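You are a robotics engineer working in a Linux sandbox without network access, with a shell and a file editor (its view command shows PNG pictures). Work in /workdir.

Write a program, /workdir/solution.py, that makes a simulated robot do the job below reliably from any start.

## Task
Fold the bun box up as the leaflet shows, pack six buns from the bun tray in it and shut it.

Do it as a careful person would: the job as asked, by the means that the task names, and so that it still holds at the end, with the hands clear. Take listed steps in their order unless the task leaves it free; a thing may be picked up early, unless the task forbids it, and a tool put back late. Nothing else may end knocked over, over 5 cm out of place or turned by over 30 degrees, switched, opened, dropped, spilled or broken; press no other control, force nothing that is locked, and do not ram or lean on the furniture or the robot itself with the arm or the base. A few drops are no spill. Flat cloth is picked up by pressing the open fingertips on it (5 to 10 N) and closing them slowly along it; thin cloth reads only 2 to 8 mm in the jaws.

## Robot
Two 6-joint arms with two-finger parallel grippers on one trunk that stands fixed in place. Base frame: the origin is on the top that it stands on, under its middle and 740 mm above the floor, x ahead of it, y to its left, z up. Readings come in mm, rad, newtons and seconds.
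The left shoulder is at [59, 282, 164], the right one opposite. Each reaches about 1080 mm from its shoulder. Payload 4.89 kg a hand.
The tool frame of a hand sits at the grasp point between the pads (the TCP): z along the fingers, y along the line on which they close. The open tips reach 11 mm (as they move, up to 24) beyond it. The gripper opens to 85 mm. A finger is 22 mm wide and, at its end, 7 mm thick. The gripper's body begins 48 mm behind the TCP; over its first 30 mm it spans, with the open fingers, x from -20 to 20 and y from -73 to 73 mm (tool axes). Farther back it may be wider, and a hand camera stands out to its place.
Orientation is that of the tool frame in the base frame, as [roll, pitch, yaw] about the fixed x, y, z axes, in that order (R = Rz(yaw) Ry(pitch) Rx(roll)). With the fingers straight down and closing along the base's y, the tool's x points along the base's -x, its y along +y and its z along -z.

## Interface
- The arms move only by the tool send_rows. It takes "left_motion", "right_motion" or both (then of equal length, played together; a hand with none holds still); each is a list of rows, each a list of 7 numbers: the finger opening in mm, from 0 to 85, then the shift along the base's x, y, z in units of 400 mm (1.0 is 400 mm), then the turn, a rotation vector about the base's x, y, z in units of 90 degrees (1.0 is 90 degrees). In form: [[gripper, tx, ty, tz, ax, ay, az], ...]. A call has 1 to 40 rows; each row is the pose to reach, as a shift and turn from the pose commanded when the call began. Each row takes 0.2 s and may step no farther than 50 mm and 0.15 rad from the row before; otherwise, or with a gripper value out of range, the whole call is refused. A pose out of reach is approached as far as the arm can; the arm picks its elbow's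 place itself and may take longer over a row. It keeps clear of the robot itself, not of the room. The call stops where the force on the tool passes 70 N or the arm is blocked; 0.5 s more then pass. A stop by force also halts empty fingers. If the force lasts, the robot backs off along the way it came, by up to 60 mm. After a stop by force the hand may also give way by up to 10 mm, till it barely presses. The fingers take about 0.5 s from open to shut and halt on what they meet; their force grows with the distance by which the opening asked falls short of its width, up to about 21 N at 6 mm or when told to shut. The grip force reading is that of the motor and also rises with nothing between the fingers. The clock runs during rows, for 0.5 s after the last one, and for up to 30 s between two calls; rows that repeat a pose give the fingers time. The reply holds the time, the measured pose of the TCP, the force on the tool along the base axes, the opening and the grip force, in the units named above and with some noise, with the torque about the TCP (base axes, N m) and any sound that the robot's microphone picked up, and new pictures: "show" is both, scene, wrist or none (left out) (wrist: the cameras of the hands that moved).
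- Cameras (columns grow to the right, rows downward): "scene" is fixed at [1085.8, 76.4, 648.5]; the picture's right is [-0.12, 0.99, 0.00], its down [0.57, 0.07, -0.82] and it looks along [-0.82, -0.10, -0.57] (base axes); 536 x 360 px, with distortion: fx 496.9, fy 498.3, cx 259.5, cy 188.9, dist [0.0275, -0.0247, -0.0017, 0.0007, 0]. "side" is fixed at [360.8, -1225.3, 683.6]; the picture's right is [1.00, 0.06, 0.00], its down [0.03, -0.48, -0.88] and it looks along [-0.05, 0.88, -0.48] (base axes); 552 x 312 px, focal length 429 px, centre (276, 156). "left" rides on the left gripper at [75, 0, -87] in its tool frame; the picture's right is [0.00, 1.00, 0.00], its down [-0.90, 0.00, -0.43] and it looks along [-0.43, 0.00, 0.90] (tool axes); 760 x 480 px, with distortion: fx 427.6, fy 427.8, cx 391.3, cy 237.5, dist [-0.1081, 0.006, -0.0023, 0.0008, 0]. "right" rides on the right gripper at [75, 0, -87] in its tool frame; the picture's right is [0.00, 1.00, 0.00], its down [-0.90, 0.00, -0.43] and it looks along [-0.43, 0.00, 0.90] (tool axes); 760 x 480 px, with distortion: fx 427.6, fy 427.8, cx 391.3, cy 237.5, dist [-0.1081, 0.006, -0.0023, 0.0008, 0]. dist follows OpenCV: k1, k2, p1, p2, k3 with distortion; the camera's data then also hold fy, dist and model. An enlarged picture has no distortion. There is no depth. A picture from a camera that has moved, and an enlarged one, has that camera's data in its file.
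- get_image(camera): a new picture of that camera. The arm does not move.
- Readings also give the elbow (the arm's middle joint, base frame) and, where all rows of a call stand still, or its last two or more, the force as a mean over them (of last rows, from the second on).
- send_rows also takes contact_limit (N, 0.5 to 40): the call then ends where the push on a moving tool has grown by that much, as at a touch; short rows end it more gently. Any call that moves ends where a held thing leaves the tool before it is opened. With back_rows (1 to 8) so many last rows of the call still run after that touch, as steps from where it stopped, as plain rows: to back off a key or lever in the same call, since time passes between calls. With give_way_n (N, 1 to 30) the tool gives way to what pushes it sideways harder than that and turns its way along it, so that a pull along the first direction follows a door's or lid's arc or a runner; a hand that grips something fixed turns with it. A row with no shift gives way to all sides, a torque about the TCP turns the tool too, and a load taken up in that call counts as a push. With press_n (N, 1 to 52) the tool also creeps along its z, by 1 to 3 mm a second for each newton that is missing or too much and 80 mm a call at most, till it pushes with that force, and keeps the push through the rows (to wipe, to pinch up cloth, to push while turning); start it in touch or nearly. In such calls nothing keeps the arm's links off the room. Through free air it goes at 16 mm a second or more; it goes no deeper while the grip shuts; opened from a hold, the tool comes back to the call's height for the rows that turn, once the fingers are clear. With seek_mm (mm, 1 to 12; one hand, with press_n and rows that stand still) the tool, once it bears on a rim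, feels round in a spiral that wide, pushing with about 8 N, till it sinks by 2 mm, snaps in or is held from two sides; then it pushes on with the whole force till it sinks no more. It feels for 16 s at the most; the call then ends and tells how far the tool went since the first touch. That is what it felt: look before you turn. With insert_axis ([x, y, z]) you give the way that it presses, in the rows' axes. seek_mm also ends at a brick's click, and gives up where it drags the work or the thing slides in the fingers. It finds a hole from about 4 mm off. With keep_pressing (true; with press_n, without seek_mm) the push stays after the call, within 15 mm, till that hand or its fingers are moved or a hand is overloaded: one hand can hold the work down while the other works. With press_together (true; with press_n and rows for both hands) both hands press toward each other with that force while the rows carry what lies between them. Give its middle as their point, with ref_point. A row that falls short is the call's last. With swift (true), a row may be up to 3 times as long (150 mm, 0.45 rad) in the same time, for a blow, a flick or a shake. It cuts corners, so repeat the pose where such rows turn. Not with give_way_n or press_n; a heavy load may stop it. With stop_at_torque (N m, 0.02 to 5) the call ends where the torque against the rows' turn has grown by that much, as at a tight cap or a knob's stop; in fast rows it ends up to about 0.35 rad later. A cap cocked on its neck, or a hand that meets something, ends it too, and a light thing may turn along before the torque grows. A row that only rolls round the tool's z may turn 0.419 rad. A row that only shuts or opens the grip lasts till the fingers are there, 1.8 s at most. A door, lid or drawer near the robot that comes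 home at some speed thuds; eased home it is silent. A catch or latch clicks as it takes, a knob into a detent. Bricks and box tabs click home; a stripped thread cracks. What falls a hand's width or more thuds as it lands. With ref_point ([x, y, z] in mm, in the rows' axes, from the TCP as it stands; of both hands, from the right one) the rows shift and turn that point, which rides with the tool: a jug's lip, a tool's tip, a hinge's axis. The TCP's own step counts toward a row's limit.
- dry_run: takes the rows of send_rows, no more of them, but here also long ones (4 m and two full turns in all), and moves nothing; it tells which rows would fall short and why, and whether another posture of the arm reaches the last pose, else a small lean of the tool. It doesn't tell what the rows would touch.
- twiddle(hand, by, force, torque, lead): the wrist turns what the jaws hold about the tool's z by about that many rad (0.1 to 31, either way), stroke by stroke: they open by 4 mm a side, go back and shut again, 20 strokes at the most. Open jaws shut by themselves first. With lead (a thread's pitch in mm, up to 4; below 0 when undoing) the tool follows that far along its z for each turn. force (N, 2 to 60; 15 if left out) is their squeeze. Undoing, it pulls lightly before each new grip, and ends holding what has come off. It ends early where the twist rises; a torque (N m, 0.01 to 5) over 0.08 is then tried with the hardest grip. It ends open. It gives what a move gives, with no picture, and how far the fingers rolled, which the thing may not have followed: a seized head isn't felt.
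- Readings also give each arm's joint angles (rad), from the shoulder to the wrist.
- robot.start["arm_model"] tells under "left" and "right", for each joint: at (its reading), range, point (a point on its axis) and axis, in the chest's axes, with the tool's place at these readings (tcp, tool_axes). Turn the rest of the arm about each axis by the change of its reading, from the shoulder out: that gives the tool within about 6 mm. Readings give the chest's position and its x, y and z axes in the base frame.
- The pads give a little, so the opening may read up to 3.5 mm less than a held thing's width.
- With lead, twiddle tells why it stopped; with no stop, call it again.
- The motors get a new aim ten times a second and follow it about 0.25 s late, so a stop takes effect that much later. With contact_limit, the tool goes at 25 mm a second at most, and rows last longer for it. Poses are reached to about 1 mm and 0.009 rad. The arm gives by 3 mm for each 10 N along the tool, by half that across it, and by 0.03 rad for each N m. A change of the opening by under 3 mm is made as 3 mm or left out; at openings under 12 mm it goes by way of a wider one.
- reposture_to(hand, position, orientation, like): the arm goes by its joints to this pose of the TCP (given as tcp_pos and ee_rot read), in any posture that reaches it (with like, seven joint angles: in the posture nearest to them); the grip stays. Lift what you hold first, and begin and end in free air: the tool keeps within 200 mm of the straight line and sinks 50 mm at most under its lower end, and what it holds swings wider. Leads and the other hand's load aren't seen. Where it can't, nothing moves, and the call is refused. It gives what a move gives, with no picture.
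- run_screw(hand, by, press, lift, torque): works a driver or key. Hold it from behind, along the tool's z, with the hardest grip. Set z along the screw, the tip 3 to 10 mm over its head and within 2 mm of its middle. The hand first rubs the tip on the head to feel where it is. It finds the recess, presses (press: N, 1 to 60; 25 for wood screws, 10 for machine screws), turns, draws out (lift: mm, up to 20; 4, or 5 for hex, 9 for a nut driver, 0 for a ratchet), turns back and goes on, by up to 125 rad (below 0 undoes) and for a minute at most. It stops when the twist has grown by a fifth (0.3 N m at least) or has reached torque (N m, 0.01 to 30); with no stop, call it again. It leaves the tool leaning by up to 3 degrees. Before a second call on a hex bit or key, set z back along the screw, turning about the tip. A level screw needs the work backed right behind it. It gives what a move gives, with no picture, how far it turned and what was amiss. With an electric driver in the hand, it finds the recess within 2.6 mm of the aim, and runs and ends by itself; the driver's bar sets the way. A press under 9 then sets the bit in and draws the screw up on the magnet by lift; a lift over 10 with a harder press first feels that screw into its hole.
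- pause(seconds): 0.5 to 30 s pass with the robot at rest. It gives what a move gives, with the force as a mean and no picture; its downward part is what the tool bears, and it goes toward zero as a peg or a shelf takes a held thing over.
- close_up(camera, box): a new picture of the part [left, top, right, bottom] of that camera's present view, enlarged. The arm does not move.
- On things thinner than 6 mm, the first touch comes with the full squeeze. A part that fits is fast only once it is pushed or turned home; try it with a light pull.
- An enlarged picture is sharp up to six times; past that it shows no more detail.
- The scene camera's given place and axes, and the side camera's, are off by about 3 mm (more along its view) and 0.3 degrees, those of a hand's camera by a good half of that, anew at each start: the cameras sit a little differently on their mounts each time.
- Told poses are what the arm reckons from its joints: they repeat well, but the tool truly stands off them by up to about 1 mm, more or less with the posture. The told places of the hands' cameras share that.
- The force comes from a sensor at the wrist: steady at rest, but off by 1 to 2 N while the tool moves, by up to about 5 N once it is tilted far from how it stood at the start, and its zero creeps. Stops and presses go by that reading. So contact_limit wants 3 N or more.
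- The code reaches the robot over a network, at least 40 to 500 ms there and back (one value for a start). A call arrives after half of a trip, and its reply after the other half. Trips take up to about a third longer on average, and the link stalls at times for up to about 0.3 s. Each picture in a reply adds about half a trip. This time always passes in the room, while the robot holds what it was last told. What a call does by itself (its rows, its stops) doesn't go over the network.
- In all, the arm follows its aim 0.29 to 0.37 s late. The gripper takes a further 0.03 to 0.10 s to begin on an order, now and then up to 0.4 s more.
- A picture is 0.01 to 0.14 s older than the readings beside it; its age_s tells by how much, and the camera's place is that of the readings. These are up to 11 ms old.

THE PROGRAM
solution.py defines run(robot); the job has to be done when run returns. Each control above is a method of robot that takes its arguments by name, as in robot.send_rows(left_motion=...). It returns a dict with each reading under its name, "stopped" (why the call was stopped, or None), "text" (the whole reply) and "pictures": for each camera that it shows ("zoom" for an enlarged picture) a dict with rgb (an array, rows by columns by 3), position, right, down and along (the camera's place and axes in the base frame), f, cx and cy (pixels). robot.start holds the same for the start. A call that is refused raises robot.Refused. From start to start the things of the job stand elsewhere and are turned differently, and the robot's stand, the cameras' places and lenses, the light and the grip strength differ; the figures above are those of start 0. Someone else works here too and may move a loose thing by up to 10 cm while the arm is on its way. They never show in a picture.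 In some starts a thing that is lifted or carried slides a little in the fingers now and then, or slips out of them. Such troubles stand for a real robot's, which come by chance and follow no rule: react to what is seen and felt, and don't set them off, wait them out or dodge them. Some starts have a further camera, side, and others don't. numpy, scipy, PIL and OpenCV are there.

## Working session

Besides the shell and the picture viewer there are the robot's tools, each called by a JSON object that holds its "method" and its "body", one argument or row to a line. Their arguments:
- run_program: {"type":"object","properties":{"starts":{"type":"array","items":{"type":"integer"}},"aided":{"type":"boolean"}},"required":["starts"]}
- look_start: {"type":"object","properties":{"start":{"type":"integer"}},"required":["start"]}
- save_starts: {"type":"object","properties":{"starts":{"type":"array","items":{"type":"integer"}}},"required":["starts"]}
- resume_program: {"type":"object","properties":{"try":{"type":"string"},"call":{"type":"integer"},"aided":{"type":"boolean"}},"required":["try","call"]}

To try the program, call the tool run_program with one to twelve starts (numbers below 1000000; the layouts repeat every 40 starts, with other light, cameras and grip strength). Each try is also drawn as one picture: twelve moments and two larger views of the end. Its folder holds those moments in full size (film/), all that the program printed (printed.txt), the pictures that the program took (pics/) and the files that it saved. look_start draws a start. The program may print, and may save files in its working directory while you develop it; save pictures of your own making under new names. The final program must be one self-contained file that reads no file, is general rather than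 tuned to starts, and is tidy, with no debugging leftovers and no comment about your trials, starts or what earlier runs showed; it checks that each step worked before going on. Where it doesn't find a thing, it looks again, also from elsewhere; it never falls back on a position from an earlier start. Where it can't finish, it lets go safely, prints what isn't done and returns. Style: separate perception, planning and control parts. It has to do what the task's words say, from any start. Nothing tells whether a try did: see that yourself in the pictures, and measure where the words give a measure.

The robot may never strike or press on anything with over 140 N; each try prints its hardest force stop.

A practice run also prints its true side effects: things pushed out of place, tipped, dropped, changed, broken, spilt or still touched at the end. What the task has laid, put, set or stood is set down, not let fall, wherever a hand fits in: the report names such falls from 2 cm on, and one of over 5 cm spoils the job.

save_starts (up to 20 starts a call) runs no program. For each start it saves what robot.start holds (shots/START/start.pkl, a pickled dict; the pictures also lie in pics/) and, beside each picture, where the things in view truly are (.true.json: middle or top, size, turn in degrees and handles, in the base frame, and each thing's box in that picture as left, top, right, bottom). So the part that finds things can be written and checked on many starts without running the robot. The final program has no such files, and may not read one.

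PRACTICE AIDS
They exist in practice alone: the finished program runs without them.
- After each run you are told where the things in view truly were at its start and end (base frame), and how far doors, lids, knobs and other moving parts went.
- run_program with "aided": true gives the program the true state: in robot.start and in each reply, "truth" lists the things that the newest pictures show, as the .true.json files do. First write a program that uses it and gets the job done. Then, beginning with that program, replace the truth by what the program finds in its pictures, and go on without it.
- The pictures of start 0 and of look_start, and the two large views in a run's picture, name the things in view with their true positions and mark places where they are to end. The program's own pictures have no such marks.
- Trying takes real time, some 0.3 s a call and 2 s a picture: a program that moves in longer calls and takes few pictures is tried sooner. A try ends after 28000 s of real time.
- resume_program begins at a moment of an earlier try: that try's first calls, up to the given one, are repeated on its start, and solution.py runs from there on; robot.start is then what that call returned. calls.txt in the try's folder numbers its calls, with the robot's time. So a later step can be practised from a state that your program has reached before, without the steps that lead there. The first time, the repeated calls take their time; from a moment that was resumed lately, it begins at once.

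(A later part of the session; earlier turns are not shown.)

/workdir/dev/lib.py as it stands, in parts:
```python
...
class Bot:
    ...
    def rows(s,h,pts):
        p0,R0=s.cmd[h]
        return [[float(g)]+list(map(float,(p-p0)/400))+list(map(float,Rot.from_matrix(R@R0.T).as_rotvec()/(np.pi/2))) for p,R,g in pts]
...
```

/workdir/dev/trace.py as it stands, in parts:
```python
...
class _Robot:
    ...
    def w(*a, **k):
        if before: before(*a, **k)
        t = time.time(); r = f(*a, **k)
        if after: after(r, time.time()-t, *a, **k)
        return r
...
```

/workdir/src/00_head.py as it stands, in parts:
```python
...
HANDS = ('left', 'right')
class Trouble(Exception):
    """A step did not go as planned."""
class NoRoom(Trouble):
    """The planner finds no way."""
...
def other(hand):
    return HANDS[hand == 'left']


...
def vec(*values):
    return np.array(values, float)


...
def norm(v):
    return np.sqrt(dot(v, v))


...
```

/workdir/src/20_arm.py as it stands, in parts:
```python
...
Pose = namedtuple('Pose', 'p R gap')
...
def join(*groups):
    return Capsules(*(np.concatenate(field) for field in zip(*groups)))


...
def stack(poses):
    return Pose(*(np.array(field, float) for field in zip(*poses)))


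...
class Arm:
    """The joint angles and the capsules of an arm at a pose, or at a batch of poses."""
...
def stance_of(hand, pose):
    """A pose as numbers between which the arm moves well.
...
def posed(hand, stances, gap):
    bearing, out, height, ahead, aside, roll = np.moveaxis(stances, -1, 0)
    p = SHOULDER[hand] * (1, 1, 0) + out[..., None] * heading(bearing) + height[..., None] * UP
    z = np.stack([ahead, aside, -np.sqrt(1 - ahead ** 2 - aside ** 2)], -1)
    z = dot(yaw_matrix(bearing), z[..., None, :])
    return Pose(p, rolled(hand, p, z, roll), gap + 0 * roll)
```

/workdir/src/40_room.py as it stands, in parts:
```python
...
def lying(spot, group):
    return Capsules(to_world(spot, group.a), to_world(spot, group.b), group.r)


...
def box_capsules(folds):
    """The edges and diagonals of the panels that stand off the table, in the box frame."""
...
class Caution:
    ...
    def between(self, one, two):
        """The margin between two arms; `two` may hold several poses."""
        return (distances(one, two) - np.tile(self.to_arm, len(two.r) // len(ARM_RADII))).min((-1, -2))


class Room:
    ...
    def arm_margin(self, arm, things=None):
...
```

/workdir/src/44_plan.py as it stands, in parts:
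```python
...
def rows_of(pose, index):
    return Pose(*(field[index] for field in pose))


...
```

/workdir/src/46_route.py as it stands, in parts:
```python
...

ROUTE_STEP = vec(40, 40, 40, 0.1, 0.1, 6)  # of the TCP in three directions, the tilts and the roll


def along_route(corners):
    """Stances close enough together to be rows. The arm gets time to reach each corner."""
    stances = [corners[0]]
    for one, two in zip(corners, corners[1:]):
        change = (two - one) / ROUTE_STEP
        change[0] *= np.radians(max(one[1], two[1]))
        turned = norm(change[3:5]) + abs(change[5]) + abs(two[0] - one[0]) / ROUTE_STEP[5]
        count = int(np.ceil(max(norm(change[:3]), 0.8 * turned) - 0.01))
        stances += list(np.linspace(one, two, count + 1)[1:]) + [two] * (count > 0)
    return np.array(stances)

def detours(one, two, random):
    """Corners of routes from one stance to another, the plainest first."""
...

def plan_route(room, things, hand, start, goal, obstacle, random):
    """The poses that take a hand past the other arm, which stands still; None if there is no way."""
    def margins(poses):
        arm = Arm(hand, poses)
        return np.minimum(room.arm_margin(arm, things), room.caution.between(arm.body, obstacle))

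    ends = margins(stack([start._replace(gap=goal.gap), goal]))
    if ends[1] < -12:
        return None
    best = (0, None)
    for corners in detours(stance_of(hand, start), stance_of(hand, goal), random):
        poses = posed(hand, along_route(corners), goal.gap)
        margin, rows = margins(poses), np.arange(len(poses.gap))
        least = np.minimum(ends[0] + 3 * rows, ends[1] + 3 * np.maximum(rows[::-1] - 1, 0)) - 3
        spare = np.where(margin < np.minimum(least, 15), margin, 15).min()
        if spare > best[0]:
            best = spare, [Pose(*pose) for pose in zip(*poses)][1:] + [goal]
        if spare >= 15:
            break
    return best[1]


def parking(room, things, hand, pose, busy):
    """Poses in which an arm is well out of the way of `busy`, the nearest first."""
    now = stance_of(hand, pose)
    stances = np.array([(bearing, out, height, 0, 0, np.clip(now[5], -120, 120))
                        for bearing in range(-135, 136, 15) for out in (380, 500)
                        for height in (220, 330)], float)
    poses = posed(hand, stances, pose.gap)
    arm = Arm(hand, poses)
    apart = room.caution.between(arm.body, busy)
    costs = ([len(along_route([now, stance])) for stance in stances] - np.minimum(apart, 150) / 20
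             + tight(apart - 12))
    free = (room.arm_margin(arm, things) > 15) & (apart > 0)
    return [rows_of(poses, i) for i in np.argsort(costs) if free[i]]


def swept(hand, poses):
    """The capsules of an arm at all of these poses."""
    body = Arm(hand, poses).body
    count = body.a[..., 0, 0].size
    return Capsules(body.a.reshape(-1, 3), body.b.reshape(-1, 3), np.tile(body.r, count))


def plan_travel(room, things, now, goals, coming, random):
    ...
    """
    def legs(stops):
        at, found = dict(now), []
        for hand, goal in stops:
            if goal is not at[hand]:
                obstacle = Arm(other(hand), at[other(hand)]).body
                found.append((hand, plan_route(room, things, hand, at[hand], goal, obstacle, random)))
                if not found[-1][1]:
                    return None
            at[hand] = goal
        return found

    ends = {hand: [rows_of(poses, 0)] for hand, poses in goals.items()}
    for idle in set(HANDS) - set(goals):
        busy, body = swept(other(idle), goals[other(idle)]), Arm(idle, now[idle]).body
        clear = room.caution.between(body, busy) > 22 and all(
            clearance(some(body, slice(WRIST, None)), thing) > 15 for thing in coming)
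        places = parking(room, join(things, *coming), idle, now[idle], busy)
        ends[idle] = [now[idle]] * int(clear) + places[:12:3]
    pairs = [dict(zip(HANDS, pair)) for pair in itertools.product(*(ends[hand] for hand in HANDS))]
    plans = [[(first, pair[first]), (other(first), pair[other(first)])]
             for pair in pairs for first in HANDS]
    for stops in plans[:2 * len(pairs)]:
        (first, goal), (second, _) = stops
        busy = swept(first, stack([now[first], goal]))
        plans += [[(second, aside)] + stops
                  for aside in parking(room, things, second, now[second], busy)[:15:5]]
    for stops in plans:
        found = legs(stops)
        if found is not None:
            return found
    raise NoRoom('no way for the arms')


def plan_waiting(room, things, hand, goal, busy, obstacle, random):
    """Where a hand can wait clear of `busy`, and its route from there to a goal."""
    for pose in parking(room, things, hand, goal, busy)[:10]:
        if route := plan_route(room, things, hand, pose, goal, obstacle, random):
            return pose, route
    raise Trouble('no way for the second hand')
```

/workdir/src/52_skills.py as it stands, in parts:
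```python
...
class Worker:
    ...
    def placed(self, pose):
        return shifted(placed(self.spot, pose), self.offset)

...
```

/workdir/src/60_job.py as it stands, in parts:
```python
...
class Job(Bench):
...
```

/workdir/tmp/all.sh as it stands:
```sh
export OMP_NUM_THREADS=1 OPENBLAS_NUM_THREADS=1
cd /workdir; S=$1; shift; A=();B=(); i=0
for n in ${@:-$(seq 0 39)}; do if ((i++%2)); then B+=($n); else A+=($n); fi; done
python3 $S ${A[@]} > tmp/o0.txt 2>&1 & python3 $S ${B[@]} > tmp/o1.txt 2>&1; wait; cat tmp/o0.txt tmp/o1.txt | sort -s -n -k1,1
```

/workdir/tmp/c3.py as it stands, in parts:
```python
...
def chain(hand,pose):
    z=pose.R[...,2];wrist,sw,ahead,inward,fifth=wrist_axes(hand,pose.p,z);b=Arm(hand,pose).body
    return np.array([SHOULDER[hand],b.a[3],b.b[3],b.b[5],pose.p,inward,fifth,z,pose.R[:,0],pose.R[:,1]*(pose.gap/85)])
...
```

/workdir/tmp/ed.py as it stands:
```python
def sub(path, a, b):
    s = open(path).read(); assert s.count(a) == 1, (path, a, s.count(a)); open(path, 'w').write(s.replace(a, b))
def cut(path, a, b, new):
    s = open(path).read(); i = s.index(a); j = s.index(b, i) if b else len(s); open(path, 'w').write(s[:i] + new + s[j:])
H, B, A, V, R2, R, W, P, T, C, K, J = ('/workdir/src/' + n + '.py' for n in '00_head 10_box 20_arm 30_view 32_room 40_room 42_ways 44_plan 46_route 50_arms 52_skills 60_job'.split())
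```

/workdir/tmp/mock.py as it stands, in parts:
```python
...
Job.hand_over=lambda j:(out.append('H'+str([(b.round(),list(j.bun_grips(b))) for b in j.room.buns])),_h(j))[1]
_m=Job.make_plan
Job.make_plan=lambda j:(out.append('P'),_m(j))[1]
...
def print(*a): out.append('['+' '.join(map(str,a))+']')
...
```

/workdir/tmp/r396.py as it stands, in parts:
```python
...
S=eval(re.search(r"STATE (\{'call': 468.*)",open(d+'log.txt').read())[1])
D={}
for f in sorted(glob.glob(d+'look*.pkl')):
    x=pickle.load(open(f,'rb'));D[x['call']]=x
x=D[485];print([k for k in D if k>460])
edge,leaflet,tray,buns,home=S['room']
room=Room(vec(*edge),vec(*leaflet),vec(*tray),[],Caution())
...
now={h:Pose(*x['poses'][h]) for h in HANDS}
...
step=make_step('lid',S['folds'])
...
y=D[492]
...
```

```bash
cd /workdir; sed -i "/print('=====')/,\$d" tmp/r396.py; cat >> tmp/r396.py <<'E'
print('=====')
folds=S['folds'];spot=vec(291.1,-59.9,92.4)
things=join(room.things(),lying(spot,box_capsules(folds)))
laid={**folds,'back':90,'lid':70}
for h in HANDS: P=Pose(*y['poses'][h]);print(h,stance_of(h,P)*(1,1,1,100,100,1),P.gap)
print(stance_of('right',now['right']))
for work in step.works: print(work.flip,stance_of('left',placed(spot,rows_of(work.poses,0)))*(1,1,1,100,100,1))
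work=step.works[1]
left=placed(spot,rows_of(work.poses,0));ob=Arm('left',left).body
for hold in step.holds:
    if abs(hold.cost)>0: continue
    goal=placed(spot,rows_of(hold.poses,0))
    for waiting in [w for w in parking(room,join(room.things(),lying(spot,box_capsules(laid))),'right',goal,swept('left',placed(spot,work.poses)))[:10] if w.p[0]<0][:1]:
        print('wait',stance_of('right',waiting))
        best=[]
        for corners in itertools.chain(*[detours(stance_of('right',now['right']),stance_of('right',waiting),np.random.default_rng(s)) for s in range(10)]):
            Q=posed('right',along_route(corners),0);a=Arm('right',Q);mq=np.minimum(room.caution.between(a.body,ob),room.arm_margin(a,things))
            best.append((mq.min(),len(mq),Q.p[40:41],corners))
        best.sort(key=lambda b:-b[0])
        for b in best[:5]: print(b[:3],np.array(b[3])[1:-1]*(1,1,1,100,100,1))
E
python3 tmp/r396.py | sed -n '/=====/,$p'
```

```text
=====
left [-85. 482. 260.   4.  13. -20.] 85.0
right [ 85. 292. 268.  25.  27.  34.] 0.0
[ 15. 500. 220.   0.   0. 120.]
1 [-83. 491. 265.   0.   0. 160.]
-1 [-83. 491. 265.   0.   0. -20.]
wait [135. 380. 330.   0.   0.  23.]
(np.float64(-10.179466247558594), 46, array([[-168., -147.,  305.]])) [[ 27. 309. 254.  -8. -24. 123.]
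 [115. 282. 231.  39. -19.  93.]]
(np.float64(-11.951240539550781), 73, array([[  32., -116.,  207.]])) [[ 36. 325. 242.  36. -31. -25.]
 [150. 286. 175.  34.  15. -67.]]
(np.float64(-12.524014472961426), 73, array([[ 228., -183.,  167.]])) [[  6. 281. 168.   4. -34. -83.]
 [127. 304. 167.  34.  -5. -83.]]
(np.float64(-13.901573181152344), 73, array([[ -66., -146.,  255.]])) [[ 11. 321. 259.  28. -26.  83.]
 [160. 293. 253.  17.  19. -62.]]
(np.float64(-16.83758544921875), 43, array([[-209., -151.,  350.]])) [[ 15. 500. 350.   0.   0. 120.]
 [ 15. 280. 350.   0.   0.  23.]
 [135. 280. 350.   0.   0.  23.]
 [135. 380. 350.   0.   0.  23.]]
wait [ 135.  380.  330.    0.    0. -120.]
(np.float64(-10.179466247558594), 65, array([[-106., -152.,  265.]])) [[ 27. 309. 254.  -8. -24. 123.]
 [115. 282. 231.  39. -19.  93.]]
(np.float64(-11.951240539550781), 68, array([[  32., -116.,  207.]])) [[ 36. 325. 242.  36. -31. -25.]
 [150. 286. 175.  34.  15. -67.]]
(np.float64(-12.524014472961426), 64, array([[ 228., -183.,  167.]])) [[  6. 281. 168.   4. -34. -83.]
 [127. 304. 167.  34.  -5. -83.]]
(np.float64(-13.901573181152344), 70, array([[ -66., -146.,  255.]])) [[ 11. 321. 259.  28. -26.  83.]
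 [160. 293. 253.  17.  19. -62.]]
(np.float64(-16.837684631347656), 52, array([[-165., -195.,  330.]])) [[  15.  500.  220.    0.    0.  120.]
 [  15.  280.  220.    0.    0.    0.]
 [ 135.  280.  330.    0.    0.    0.]
 [ 135.  380.  330.    0.    0. -120.]]
```

```bash
cd /workdir/tmp && python3 - <<'E'
from ed import *
sub(T,'''ROUTE_STEP = vec(40, 40, 40, 0.1, 0.1, 6)  # of the TCP in three directions, the tilts and the roll


def along_route(corners):
    """Stances close enough together to be rows. The arm gets time to reach each corner."""
    stances = [corners[0]]
    for one, two in zip(corners, corners[1:]):
        change = (two - one) / ROUTE_STEP
        change[0] *= np.radians(max(one[1], two[1]))
        turned = norm(change[3:5]) + abs(change[5]) + abs(two[0] - one[0]) / ROUTE_STEP[5]
        count = int(np.ceil(max(norm(change[:3]), 0.8 * turned) - 0.01))
''','''ROUTE_STEP = vec(40, 40, 40, 0.1, 0.1, 6)  # of the TCP in three directions, the tilts and the roll
ROOMY = 15  # a route with less margin than this is a last resort, and is taken slowly


def along_route(corners, slowness=1):
    """Stances close enough together to be rows. The arm gets time to reach each corner."""
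    stances = [corners[0]]
    for one, two in zip(corners, corners[1:]):
        change = (two - one) / ROUTE_STEP
        change[0] *= np.radians(max(one[1], two[1]))
        turned = norm(change[3:5]) + abs(change[5]) + abs(two[0] - one[0]) / ROUTE_STEP[5]
        count = slowness * int(np.ceil(max(norm(change[:3]), 0.8 * turned) - 0.01))
''')
cut(T,"def plan_route(","def parking(",'''def plan_route(room, things, hand, start, goal, obstacle, random):
    """The poses that take a hand past the other arm, which stands still, and their margin.

    A margin of 0 says that there is no way. Near its ends a route may be as tight as they are.
    """
    def margins(poses):
        arm = Arm(hand, poses)
        return np.array([room.arm_margin(arm, things), room.caution.between(arm.body, obstacle)])

    ends, best = margins(stack([start._replace(gap=goal.gap), goal])), (None, 0)
    for corners in detours(stance_of(hand, start), stance_of(hand, goal), random):
        if ends[:, 1].min() < -12 or best[1] >= ROOMY:
            break
        for slowness in (1, 3):
            poses = posed(hand, along_route(corners, slowness), goal.gap)
            margin, gained = margins(poses), 3 / slowness * np.arange(len(poses.gap))
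            least = np.minimum(ends[:, :1] + gained, ends[:, 1:] + np.maximum(gained[::-1] - 3, 0)) - 3
            spare = np.where(margin < np.minimum(least, ROOMY), margin, ROOMY).min()
            if not best[1] < spare < ROOMY:
                break
        if spare > best[1]:
            best = [Pose(*pose) for pose in zip(*poses)][1:] + [goal], spare
    return best


''')
cut(T,"    def legs(stops):","    ends = {hand: [rows_of(poses, 0)]",'''    def legs(stops, to_beat):
        at, found, least = dict(now), [], ROOMY
        for hand, goal in stops:
            if goal is not at[hand] and least > to_beat:
                obstacle = Arm(other(hand), at[other(hand)]).body
                route, margin = plan_route(room, things, hand, at[hand], goal, obstacle, random)
                found, least = found + [(hand, route)], min(least, margin)
            at[hand] = goal
        return found, least

''')
sub(T,'''    for stops in plans:
        found = legs(stops)
        if found is not None:
            return found
    raise NoRoom('no way for the arms')
''','''    best = (None, 0)
    for count, stops in enumerate(plans):
        if best[1] < ROOMY - count / 2 or not best[1]:
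            best = max(best, legs(stops, best[1]), key=lambda option: option[1])
    if not best[1]:
        raise NoRoom('no way for the arms')
    return best[0]
''')
cut(T,'''    for pose in parking(room, things, hand, goal, busy)[:10]:''',None,'''    best = (None, None, 0)
    for pose in parking(room, things, hand, goal, busy)[:10]:
        if best[2] < ROOMY:
            best = max(best, (pose, *plan_route(room, things, hand, pose, goal, obstacle, random)),
                       key=lambda option: option[2])
    if not best[2]:
        raise Trouble('no way for the second hand')
    return best[:2]
''')
s=open('mock.py').read()
s=s.replace("_m=Job.make_plan","""_pr=plan_route;_pt=plan_travel;SP={}
def plan_route(*a):
    r=_pr(*a);SP[id(r[0])]=r[1];return r
def plan_travel(*a):
    t=time.time();r=_pt(*a);m=min([SP[id(x[1])] for x in r],default=15)
    if m<15 or time.time()-t>5: out.append(f'~{m:.0f}/{time.time()-t:.0f}s')
    return r
_m=Job.make_plan""",1)
open('mock.py','w').write(s)
E
cd /workdir; time bash tmp/all.sh tmp/mock.py 36 10 13 26 30 34 2>&1 | cut -c1-700
```

```text
10 P rwL >r(68,-151,23) ~11/10s lwR ~11/16s rfeL ~14/6s >l(43,-201,13) lbeR rbeL >l(-107,-201,-32) lfeR >r(-107,-201,-42) ~11/14s frR ~11/17s flL >r(-32,-226,-72) lwiL rwiR >r(168,-176,-102) ~11/16s baR ~11/13s buL ~11/14s ~11/15s buL ~11/15s ~11/14s buL ~11/13s ~11/14s buL ~11/16s ~11/14s buL ~11/14s ~11/15s >l(193,-101,-117) buR ~11/10s liR | 288 calls 1178s sim, 302s cpu []
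13 P >l(239,-254,61) rwL >l(164,-154,31) lwR rbeL rfeL >l(314,-204,96) lfeR >l(189,-154,-164) lbeR >l(214,-179,-159) frL >l(139,-104,-144) lwiR >l(114,-104,-124) flR >l(114,-129,-109) rwiR >l(164,-154,-109) baR buL buL buL buL buL buL liL ~15/5s | 258 calls 858s sim, 93s cpu []
26 P >l(135,-209,54) rwL >l(60,-234,9) lwR rbeL lbeR >l(110,-184,14) rfeL >l(-90,-184,-41) lfeR frR flL >r(-15,-209,-71) lwiL rwiR >r(160,-209,-96) baL buL buL buL buL buL buL liR | 228 calls 739s sim, 48s cpu []
30 P rwL >r(181,-109,38) lwR rfeR rbeL >l(256,-59,53) lbeL ~11/15s >l(306,-59,68) ~11/12s lfeR frL lwiR >l(381,-134,68) rwiL flL ~11/12s >l(381,-134,83) ~13/7s baR >l(356,-109,78) buR buR buR buR buR buR >l(331,-84,63) liL | 245 calls 822s sim, 90s cpu ['hover_over/travel:l:-4,40']
34 P L80 P rwL >l(51,-154,20) lwR >l(1,-204,20) lbeR >l(76,-204,15) rbeL rfeL >l(-99,-179,-25) lfeR >l(-99,-179,-45) frR flL >r(-24,-229,-45) rwiR >r(-24,-229,-75) lwiL >r(-149,-279,75) baR >r(-224,-254,75) buR buR buR buR buR buR >r(-249,-229,-60) liR L80 | 284 calls 955s sim, 82s cpu ['leave/lift:l:-5,42']
36 P rwL lwR rfeL lfeR rbeL >l(312,-34,97) lbeR frL lwiR >l(362,-34,102) rwiL >l(362,-59,107) flR baR >l(337,-59,102) buL buL buR buR buR buR >l(287,-59,92) liL ~15/10s | 224 calls 717s sim, 55s cpu []
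real	7m12.749s
user	10m12.304s
sys	0m0.783s
```

```bash
cd /workdir/tmp && python3 - <<'E'
from ed import *
sub(T,"ROOMY = 15  # a route with less margin than this is a last resort, and is taken slowly","ROOMY, TIGHT = 15, 10  # margins of a route; a tight one is a last resort, and is taken slowly")
sub(T,"room.caution.between(arm.body, obstacle)])","0.7 * room.caution.between(arm.body, obstacle)])")
sub(T,"if not best[1] < spare < ROOMY:","if not best[1] < spare < TIGHT:")
sub(T,'''    for count, stops in enumerate(plans):
        if best[1] < ROOMY - count / 2 or not best[1]:
''','''    for stops in plans:
        if best[1] < TIGHT:
''')
sub(T,"        if best[2] < ROOMY:","        if best[2] < TIGHT:")
s=open('mock.py').read()
s=s.replace("if m<15 or time.time()-t>5","if m<10 or time.time()-t>8")
open('mock.py','w').write(s)
E
cd /workdir; sed -n 105,220p src/30_view.py
```

```text
        for view, card in zip(views, maps):
            eye = view.origin
            shadows = [eye + (s - eye) * (eye[2] - CARD) / np.maximum(eye[2] - s[:, 2:], 40)
                       for s in solids]
            inside = filled((2 * half + 1,) * 2, [(s[:, 1::-1] - near[::-1]) / step + half
                                                  for s in shadows])
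            pattern = 2 * np.float32(inside) - cv2.dilate(inside, np.ones((11, 11)))
            score = score + cv2.filter2D(card, -1, pattern, borderType=cv2.BORDER_CONSTANT)
        at = np.unravel_index(score.argmax(), score.shape)
        best = max(best, (score[at], (*(TABLE_LOW + (vec(*at) + 0.5) * step), yaw)))
    return vec(*best[1])


OUTLINES = {name: along_outline(panel.outline, 6) for name, panel in PANELS.items()}


def outline_points(spot, folds):
    """Points along the panels' edges: on the underside, on the top, and a little farther along."""
    parts = []
    for name, frame in panel_frames(folds).items():
        points, ways = OUTLINES[name]
        parts.append([on_panel(frame, points, 0), on_panel(frame, points, CARD),
                      on_panel(frame, points + ways, 0)])
    return to_world(spot, np.concatenate(parts, 1))


def silhouette(view, spot, folds, mount):
    """The edge points that stand against the background: level, index, pixel and outward normal."""
    points = outline_points(spot, folds)
    under, top, farther = pixels = view.project(points, mount)
    mask = filled(view.brown.shape, [view.project(s, mount) for s in box_solids(spot, folds)])
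    index = np.tile(np.flatnonzero(view.sees(points[1])), 2)
    normal = unit(farther - under)[index, ::-1] * vec(1, -1)
    normal[len(index) // 2:] *= -1
    level = np.int_(dot((top - under)[index], normal) > 0)
    at = pixels[level, index]
    if not len(at):
        return level, index, at, normal
    beside = at[:, None] + normal[:, None] * vec(2.5, 5, 8)[:, None]
    keep = (sample(mask, beside) == 0).all(1) & view.frames(beside).all(1)
    return level[keep], index[keep], at[keep], normal[keep]


def edge_offsets(view, at, normal, reach):
    """How far out along each normal the card ends, and whether it does so within reach."""
    steps = np.arange(-reach - 3, reach + 4.)
    line = at[:, None] + normal[:, None] * steps[:, None]
    brown = np.clip(sample(view.brown, line), 0, 1.2)
    inner, outer = (brown[:, :-6] + brown[:, 1:-5]) / 2, (brown[:, 5:-1] + brown[:, 6:]) / 2
    drop = (inner - outer) * (inner > 0.7) * (outer < 0.6) * view.frames(line[:, 3:-3])
    slope = brown[:, 2:-4] - brown[:, 4:-2]
    best = (drop * (1 + slope) * (1 - 0.3 * abs(steps[3:-3]) / reach)).argmax(1)
    rows = np.arange(len(at))
    window = brown[rows[:, None], best[:, None] + np.arange(1, 6)]
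    share = (window - outer[rows, best, None]) / np.maximum(drop[rows, best, None], 0.1)
    return steps[best + 3] + share.sum(1) - 2.5, drop[rows, best] > 0.35


Fit = namedtuple('Fit', 'spot folds share error')


def fit_box(views, spot, folds, loose, reaches=(24, 16, 8, 4, 3)):
    """Fits the box's silhouette to the views. `loose` tells how far each free fold may be off."""
    names, size = list(loose), 3 + len(loose)
    start = np.concatenate([spot, [folds.get(name, 0) for name in names], np.zeros(6 * len(views))])
    spread = np.concatenate([(40, 40, 15), list(loose.values())]
                            + [np.repeat((view.error, view.error / 10), 3) for view in views])
    state = start.copy()

    def shape(values):
        return values[:3], {**folds, **dict(zip(names, values[3:]))}

    for reach in reaches:
        nudged = [outline_points(*shape(state[:size] + 0.1 * e)) for e in np.eye(size)]
        points = outline_points(*shape(state[:size]))
        slopes, misses, wanted = [np.zeros((0, len(state)))], [np.zeros(0)], 0
        for i, view in enumerate(views):
            own = slice(size + 6 * i, size + 6 * i + 6)
            level, index, at, normal = silhouette(view, *shape(state[:size]), state[own])
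            if not len(at):
                continue
            offset, found = edge_offsets(view, at, normal, reach)
            moved = [view.project(p[level, index], state[own]) for p in nudged]
            moved += [view.project(points[level, index], state[own] + 0.1 * e) for e in np.eye(6)]
            slope = np.zeros((len(at), len(state)))
            slope[:, np.r_[:size, own]] = dot(np.array(moved) - at, normal).T / 0.1
            slopes.append(slope[found])
            misses.append(offset[found])
            wanted += len(at)
        slope, miss = np.vstack(slopes), np.concatenate(misses)
        change = np.zeros(len(state))
        for scale in (reach, reach / 2, reach / 4, reach / 4):
            weight = 1 / (1 + ((miss - slope @ change) / scale) ** 2) ** 2 / reach ** 2
            doubt = np.linalg.inv(slope.T * weight @ slope + np.diag(spread ** -2.))
            change = doubt @ (slope.T * weight @ miss + (start - state) / spread ** 2)
        state += change
    share = np.sum(abs(miss - slope @ change) < 2) / (wanted + 10)
    return Fit(*shape(state[:size]), share, np.sqrt(doubt[0, 0] + doubt[1, 1] + 4 * doubt[2, 2]))


def shows_rather(views, spot, folds, instead):
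    """From -1 to 1: how much more the views show the box with these folds than with the others."""
    votes = [np.zeros(0)]
    for view in views:
        one, two = (filled(view.brown.shape, [view.project(s) for s in box_solids(spot, shape)])
                    for shape in (folds, instead))
        for shape, mask, sign in ((folds, one > two, 1), (instead, two > one, -1)):
            points = outline_points(spot, shape)[1]
            points = np.vstack([points, (points + np.roll(points, 5, 0)) / 2])
            points = points[view.sees(points)]
            if len(points):
                pixels = view.project(points)[:, None] + 4 * heading(np.arange(0, 360, 60))[:, :2]
                telling = (sample(cv2.erode(np.uint8(mask), None), pixels) > 0) & view.frames(pixels)
                votes.append(sign * np.sign(sample(view.brown, pixels)[telling] - 0.55) / view.error)
    votes = np.concatenate(votes)
    return votes.sum() / (abs(votes).sum() + 5)
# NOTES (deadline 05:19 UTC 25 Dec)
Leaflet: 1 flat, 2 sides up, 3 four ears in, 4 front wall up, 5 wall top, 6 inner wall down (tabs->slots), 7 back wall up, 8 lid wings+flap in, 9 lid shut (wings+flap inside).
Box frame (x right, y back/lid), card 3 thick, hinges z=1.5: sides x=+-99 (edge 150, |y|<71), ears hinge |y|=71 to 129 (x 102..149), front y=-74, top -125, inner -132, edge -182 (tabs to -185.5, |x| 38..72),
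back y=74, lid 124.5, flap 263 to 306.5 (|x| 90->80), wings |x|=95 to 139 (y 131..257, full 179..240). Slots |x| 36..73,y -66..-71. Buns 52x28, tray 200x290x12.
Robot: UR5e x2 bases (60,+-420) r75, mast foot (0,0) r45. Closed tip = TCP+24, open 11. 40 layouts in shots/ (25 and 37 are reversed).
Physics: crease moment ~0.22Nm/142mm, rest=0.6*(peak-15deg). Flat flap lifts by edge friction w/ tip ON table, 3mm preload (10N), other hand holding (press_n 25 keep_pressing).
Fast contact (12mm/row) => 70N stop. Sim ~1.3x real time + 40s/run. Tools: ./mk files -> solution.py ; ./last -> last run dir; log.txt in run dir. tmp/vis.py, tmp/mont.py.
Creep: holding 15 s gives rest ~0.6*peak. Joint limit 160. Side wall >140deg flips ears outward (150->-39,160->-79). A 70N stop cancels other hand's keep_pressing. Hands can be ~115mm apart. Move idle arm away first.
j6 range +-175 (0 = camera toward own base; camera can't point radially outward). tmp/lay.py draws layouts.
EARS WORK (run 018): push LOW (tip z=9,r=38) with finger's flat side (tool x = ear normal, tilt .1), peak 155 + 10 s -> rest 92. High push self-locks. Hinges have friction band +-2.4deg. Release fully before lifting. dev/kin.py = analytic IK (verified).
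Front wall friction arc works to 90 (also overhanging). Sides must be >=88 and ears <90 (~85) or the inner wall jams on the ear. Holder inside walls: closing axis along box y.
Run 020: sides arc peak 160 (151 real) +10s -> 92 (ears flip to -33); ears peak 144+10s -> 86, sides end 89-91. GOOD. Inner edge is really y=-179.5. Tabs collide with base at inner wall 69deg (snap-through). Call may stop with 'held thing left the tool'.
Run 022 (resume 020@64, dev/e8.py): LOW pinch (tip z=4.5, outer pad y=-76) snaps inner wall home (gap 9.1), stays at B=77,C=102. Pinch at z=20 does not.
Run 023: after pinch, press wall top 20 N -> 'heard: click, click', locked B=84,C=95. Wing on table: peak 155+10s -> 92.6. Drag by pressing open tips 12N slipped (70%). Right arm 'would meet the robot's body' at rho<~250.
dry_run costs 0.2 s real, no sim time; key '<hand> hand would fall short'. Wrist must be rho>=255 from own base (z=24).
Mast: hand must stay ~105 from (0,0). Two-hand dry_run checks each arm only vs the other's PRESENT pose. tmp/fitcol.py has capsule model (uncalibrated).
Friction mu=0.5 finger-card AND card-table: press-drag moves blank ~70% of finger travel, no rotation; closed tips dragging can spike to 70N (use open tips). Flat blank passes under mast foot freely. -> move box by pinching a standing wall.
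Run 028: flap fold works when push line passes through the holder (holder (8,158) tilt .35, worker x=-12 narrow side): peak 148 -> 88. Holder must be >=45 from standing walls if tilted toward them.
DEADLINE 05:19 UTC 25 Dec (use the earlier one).
```

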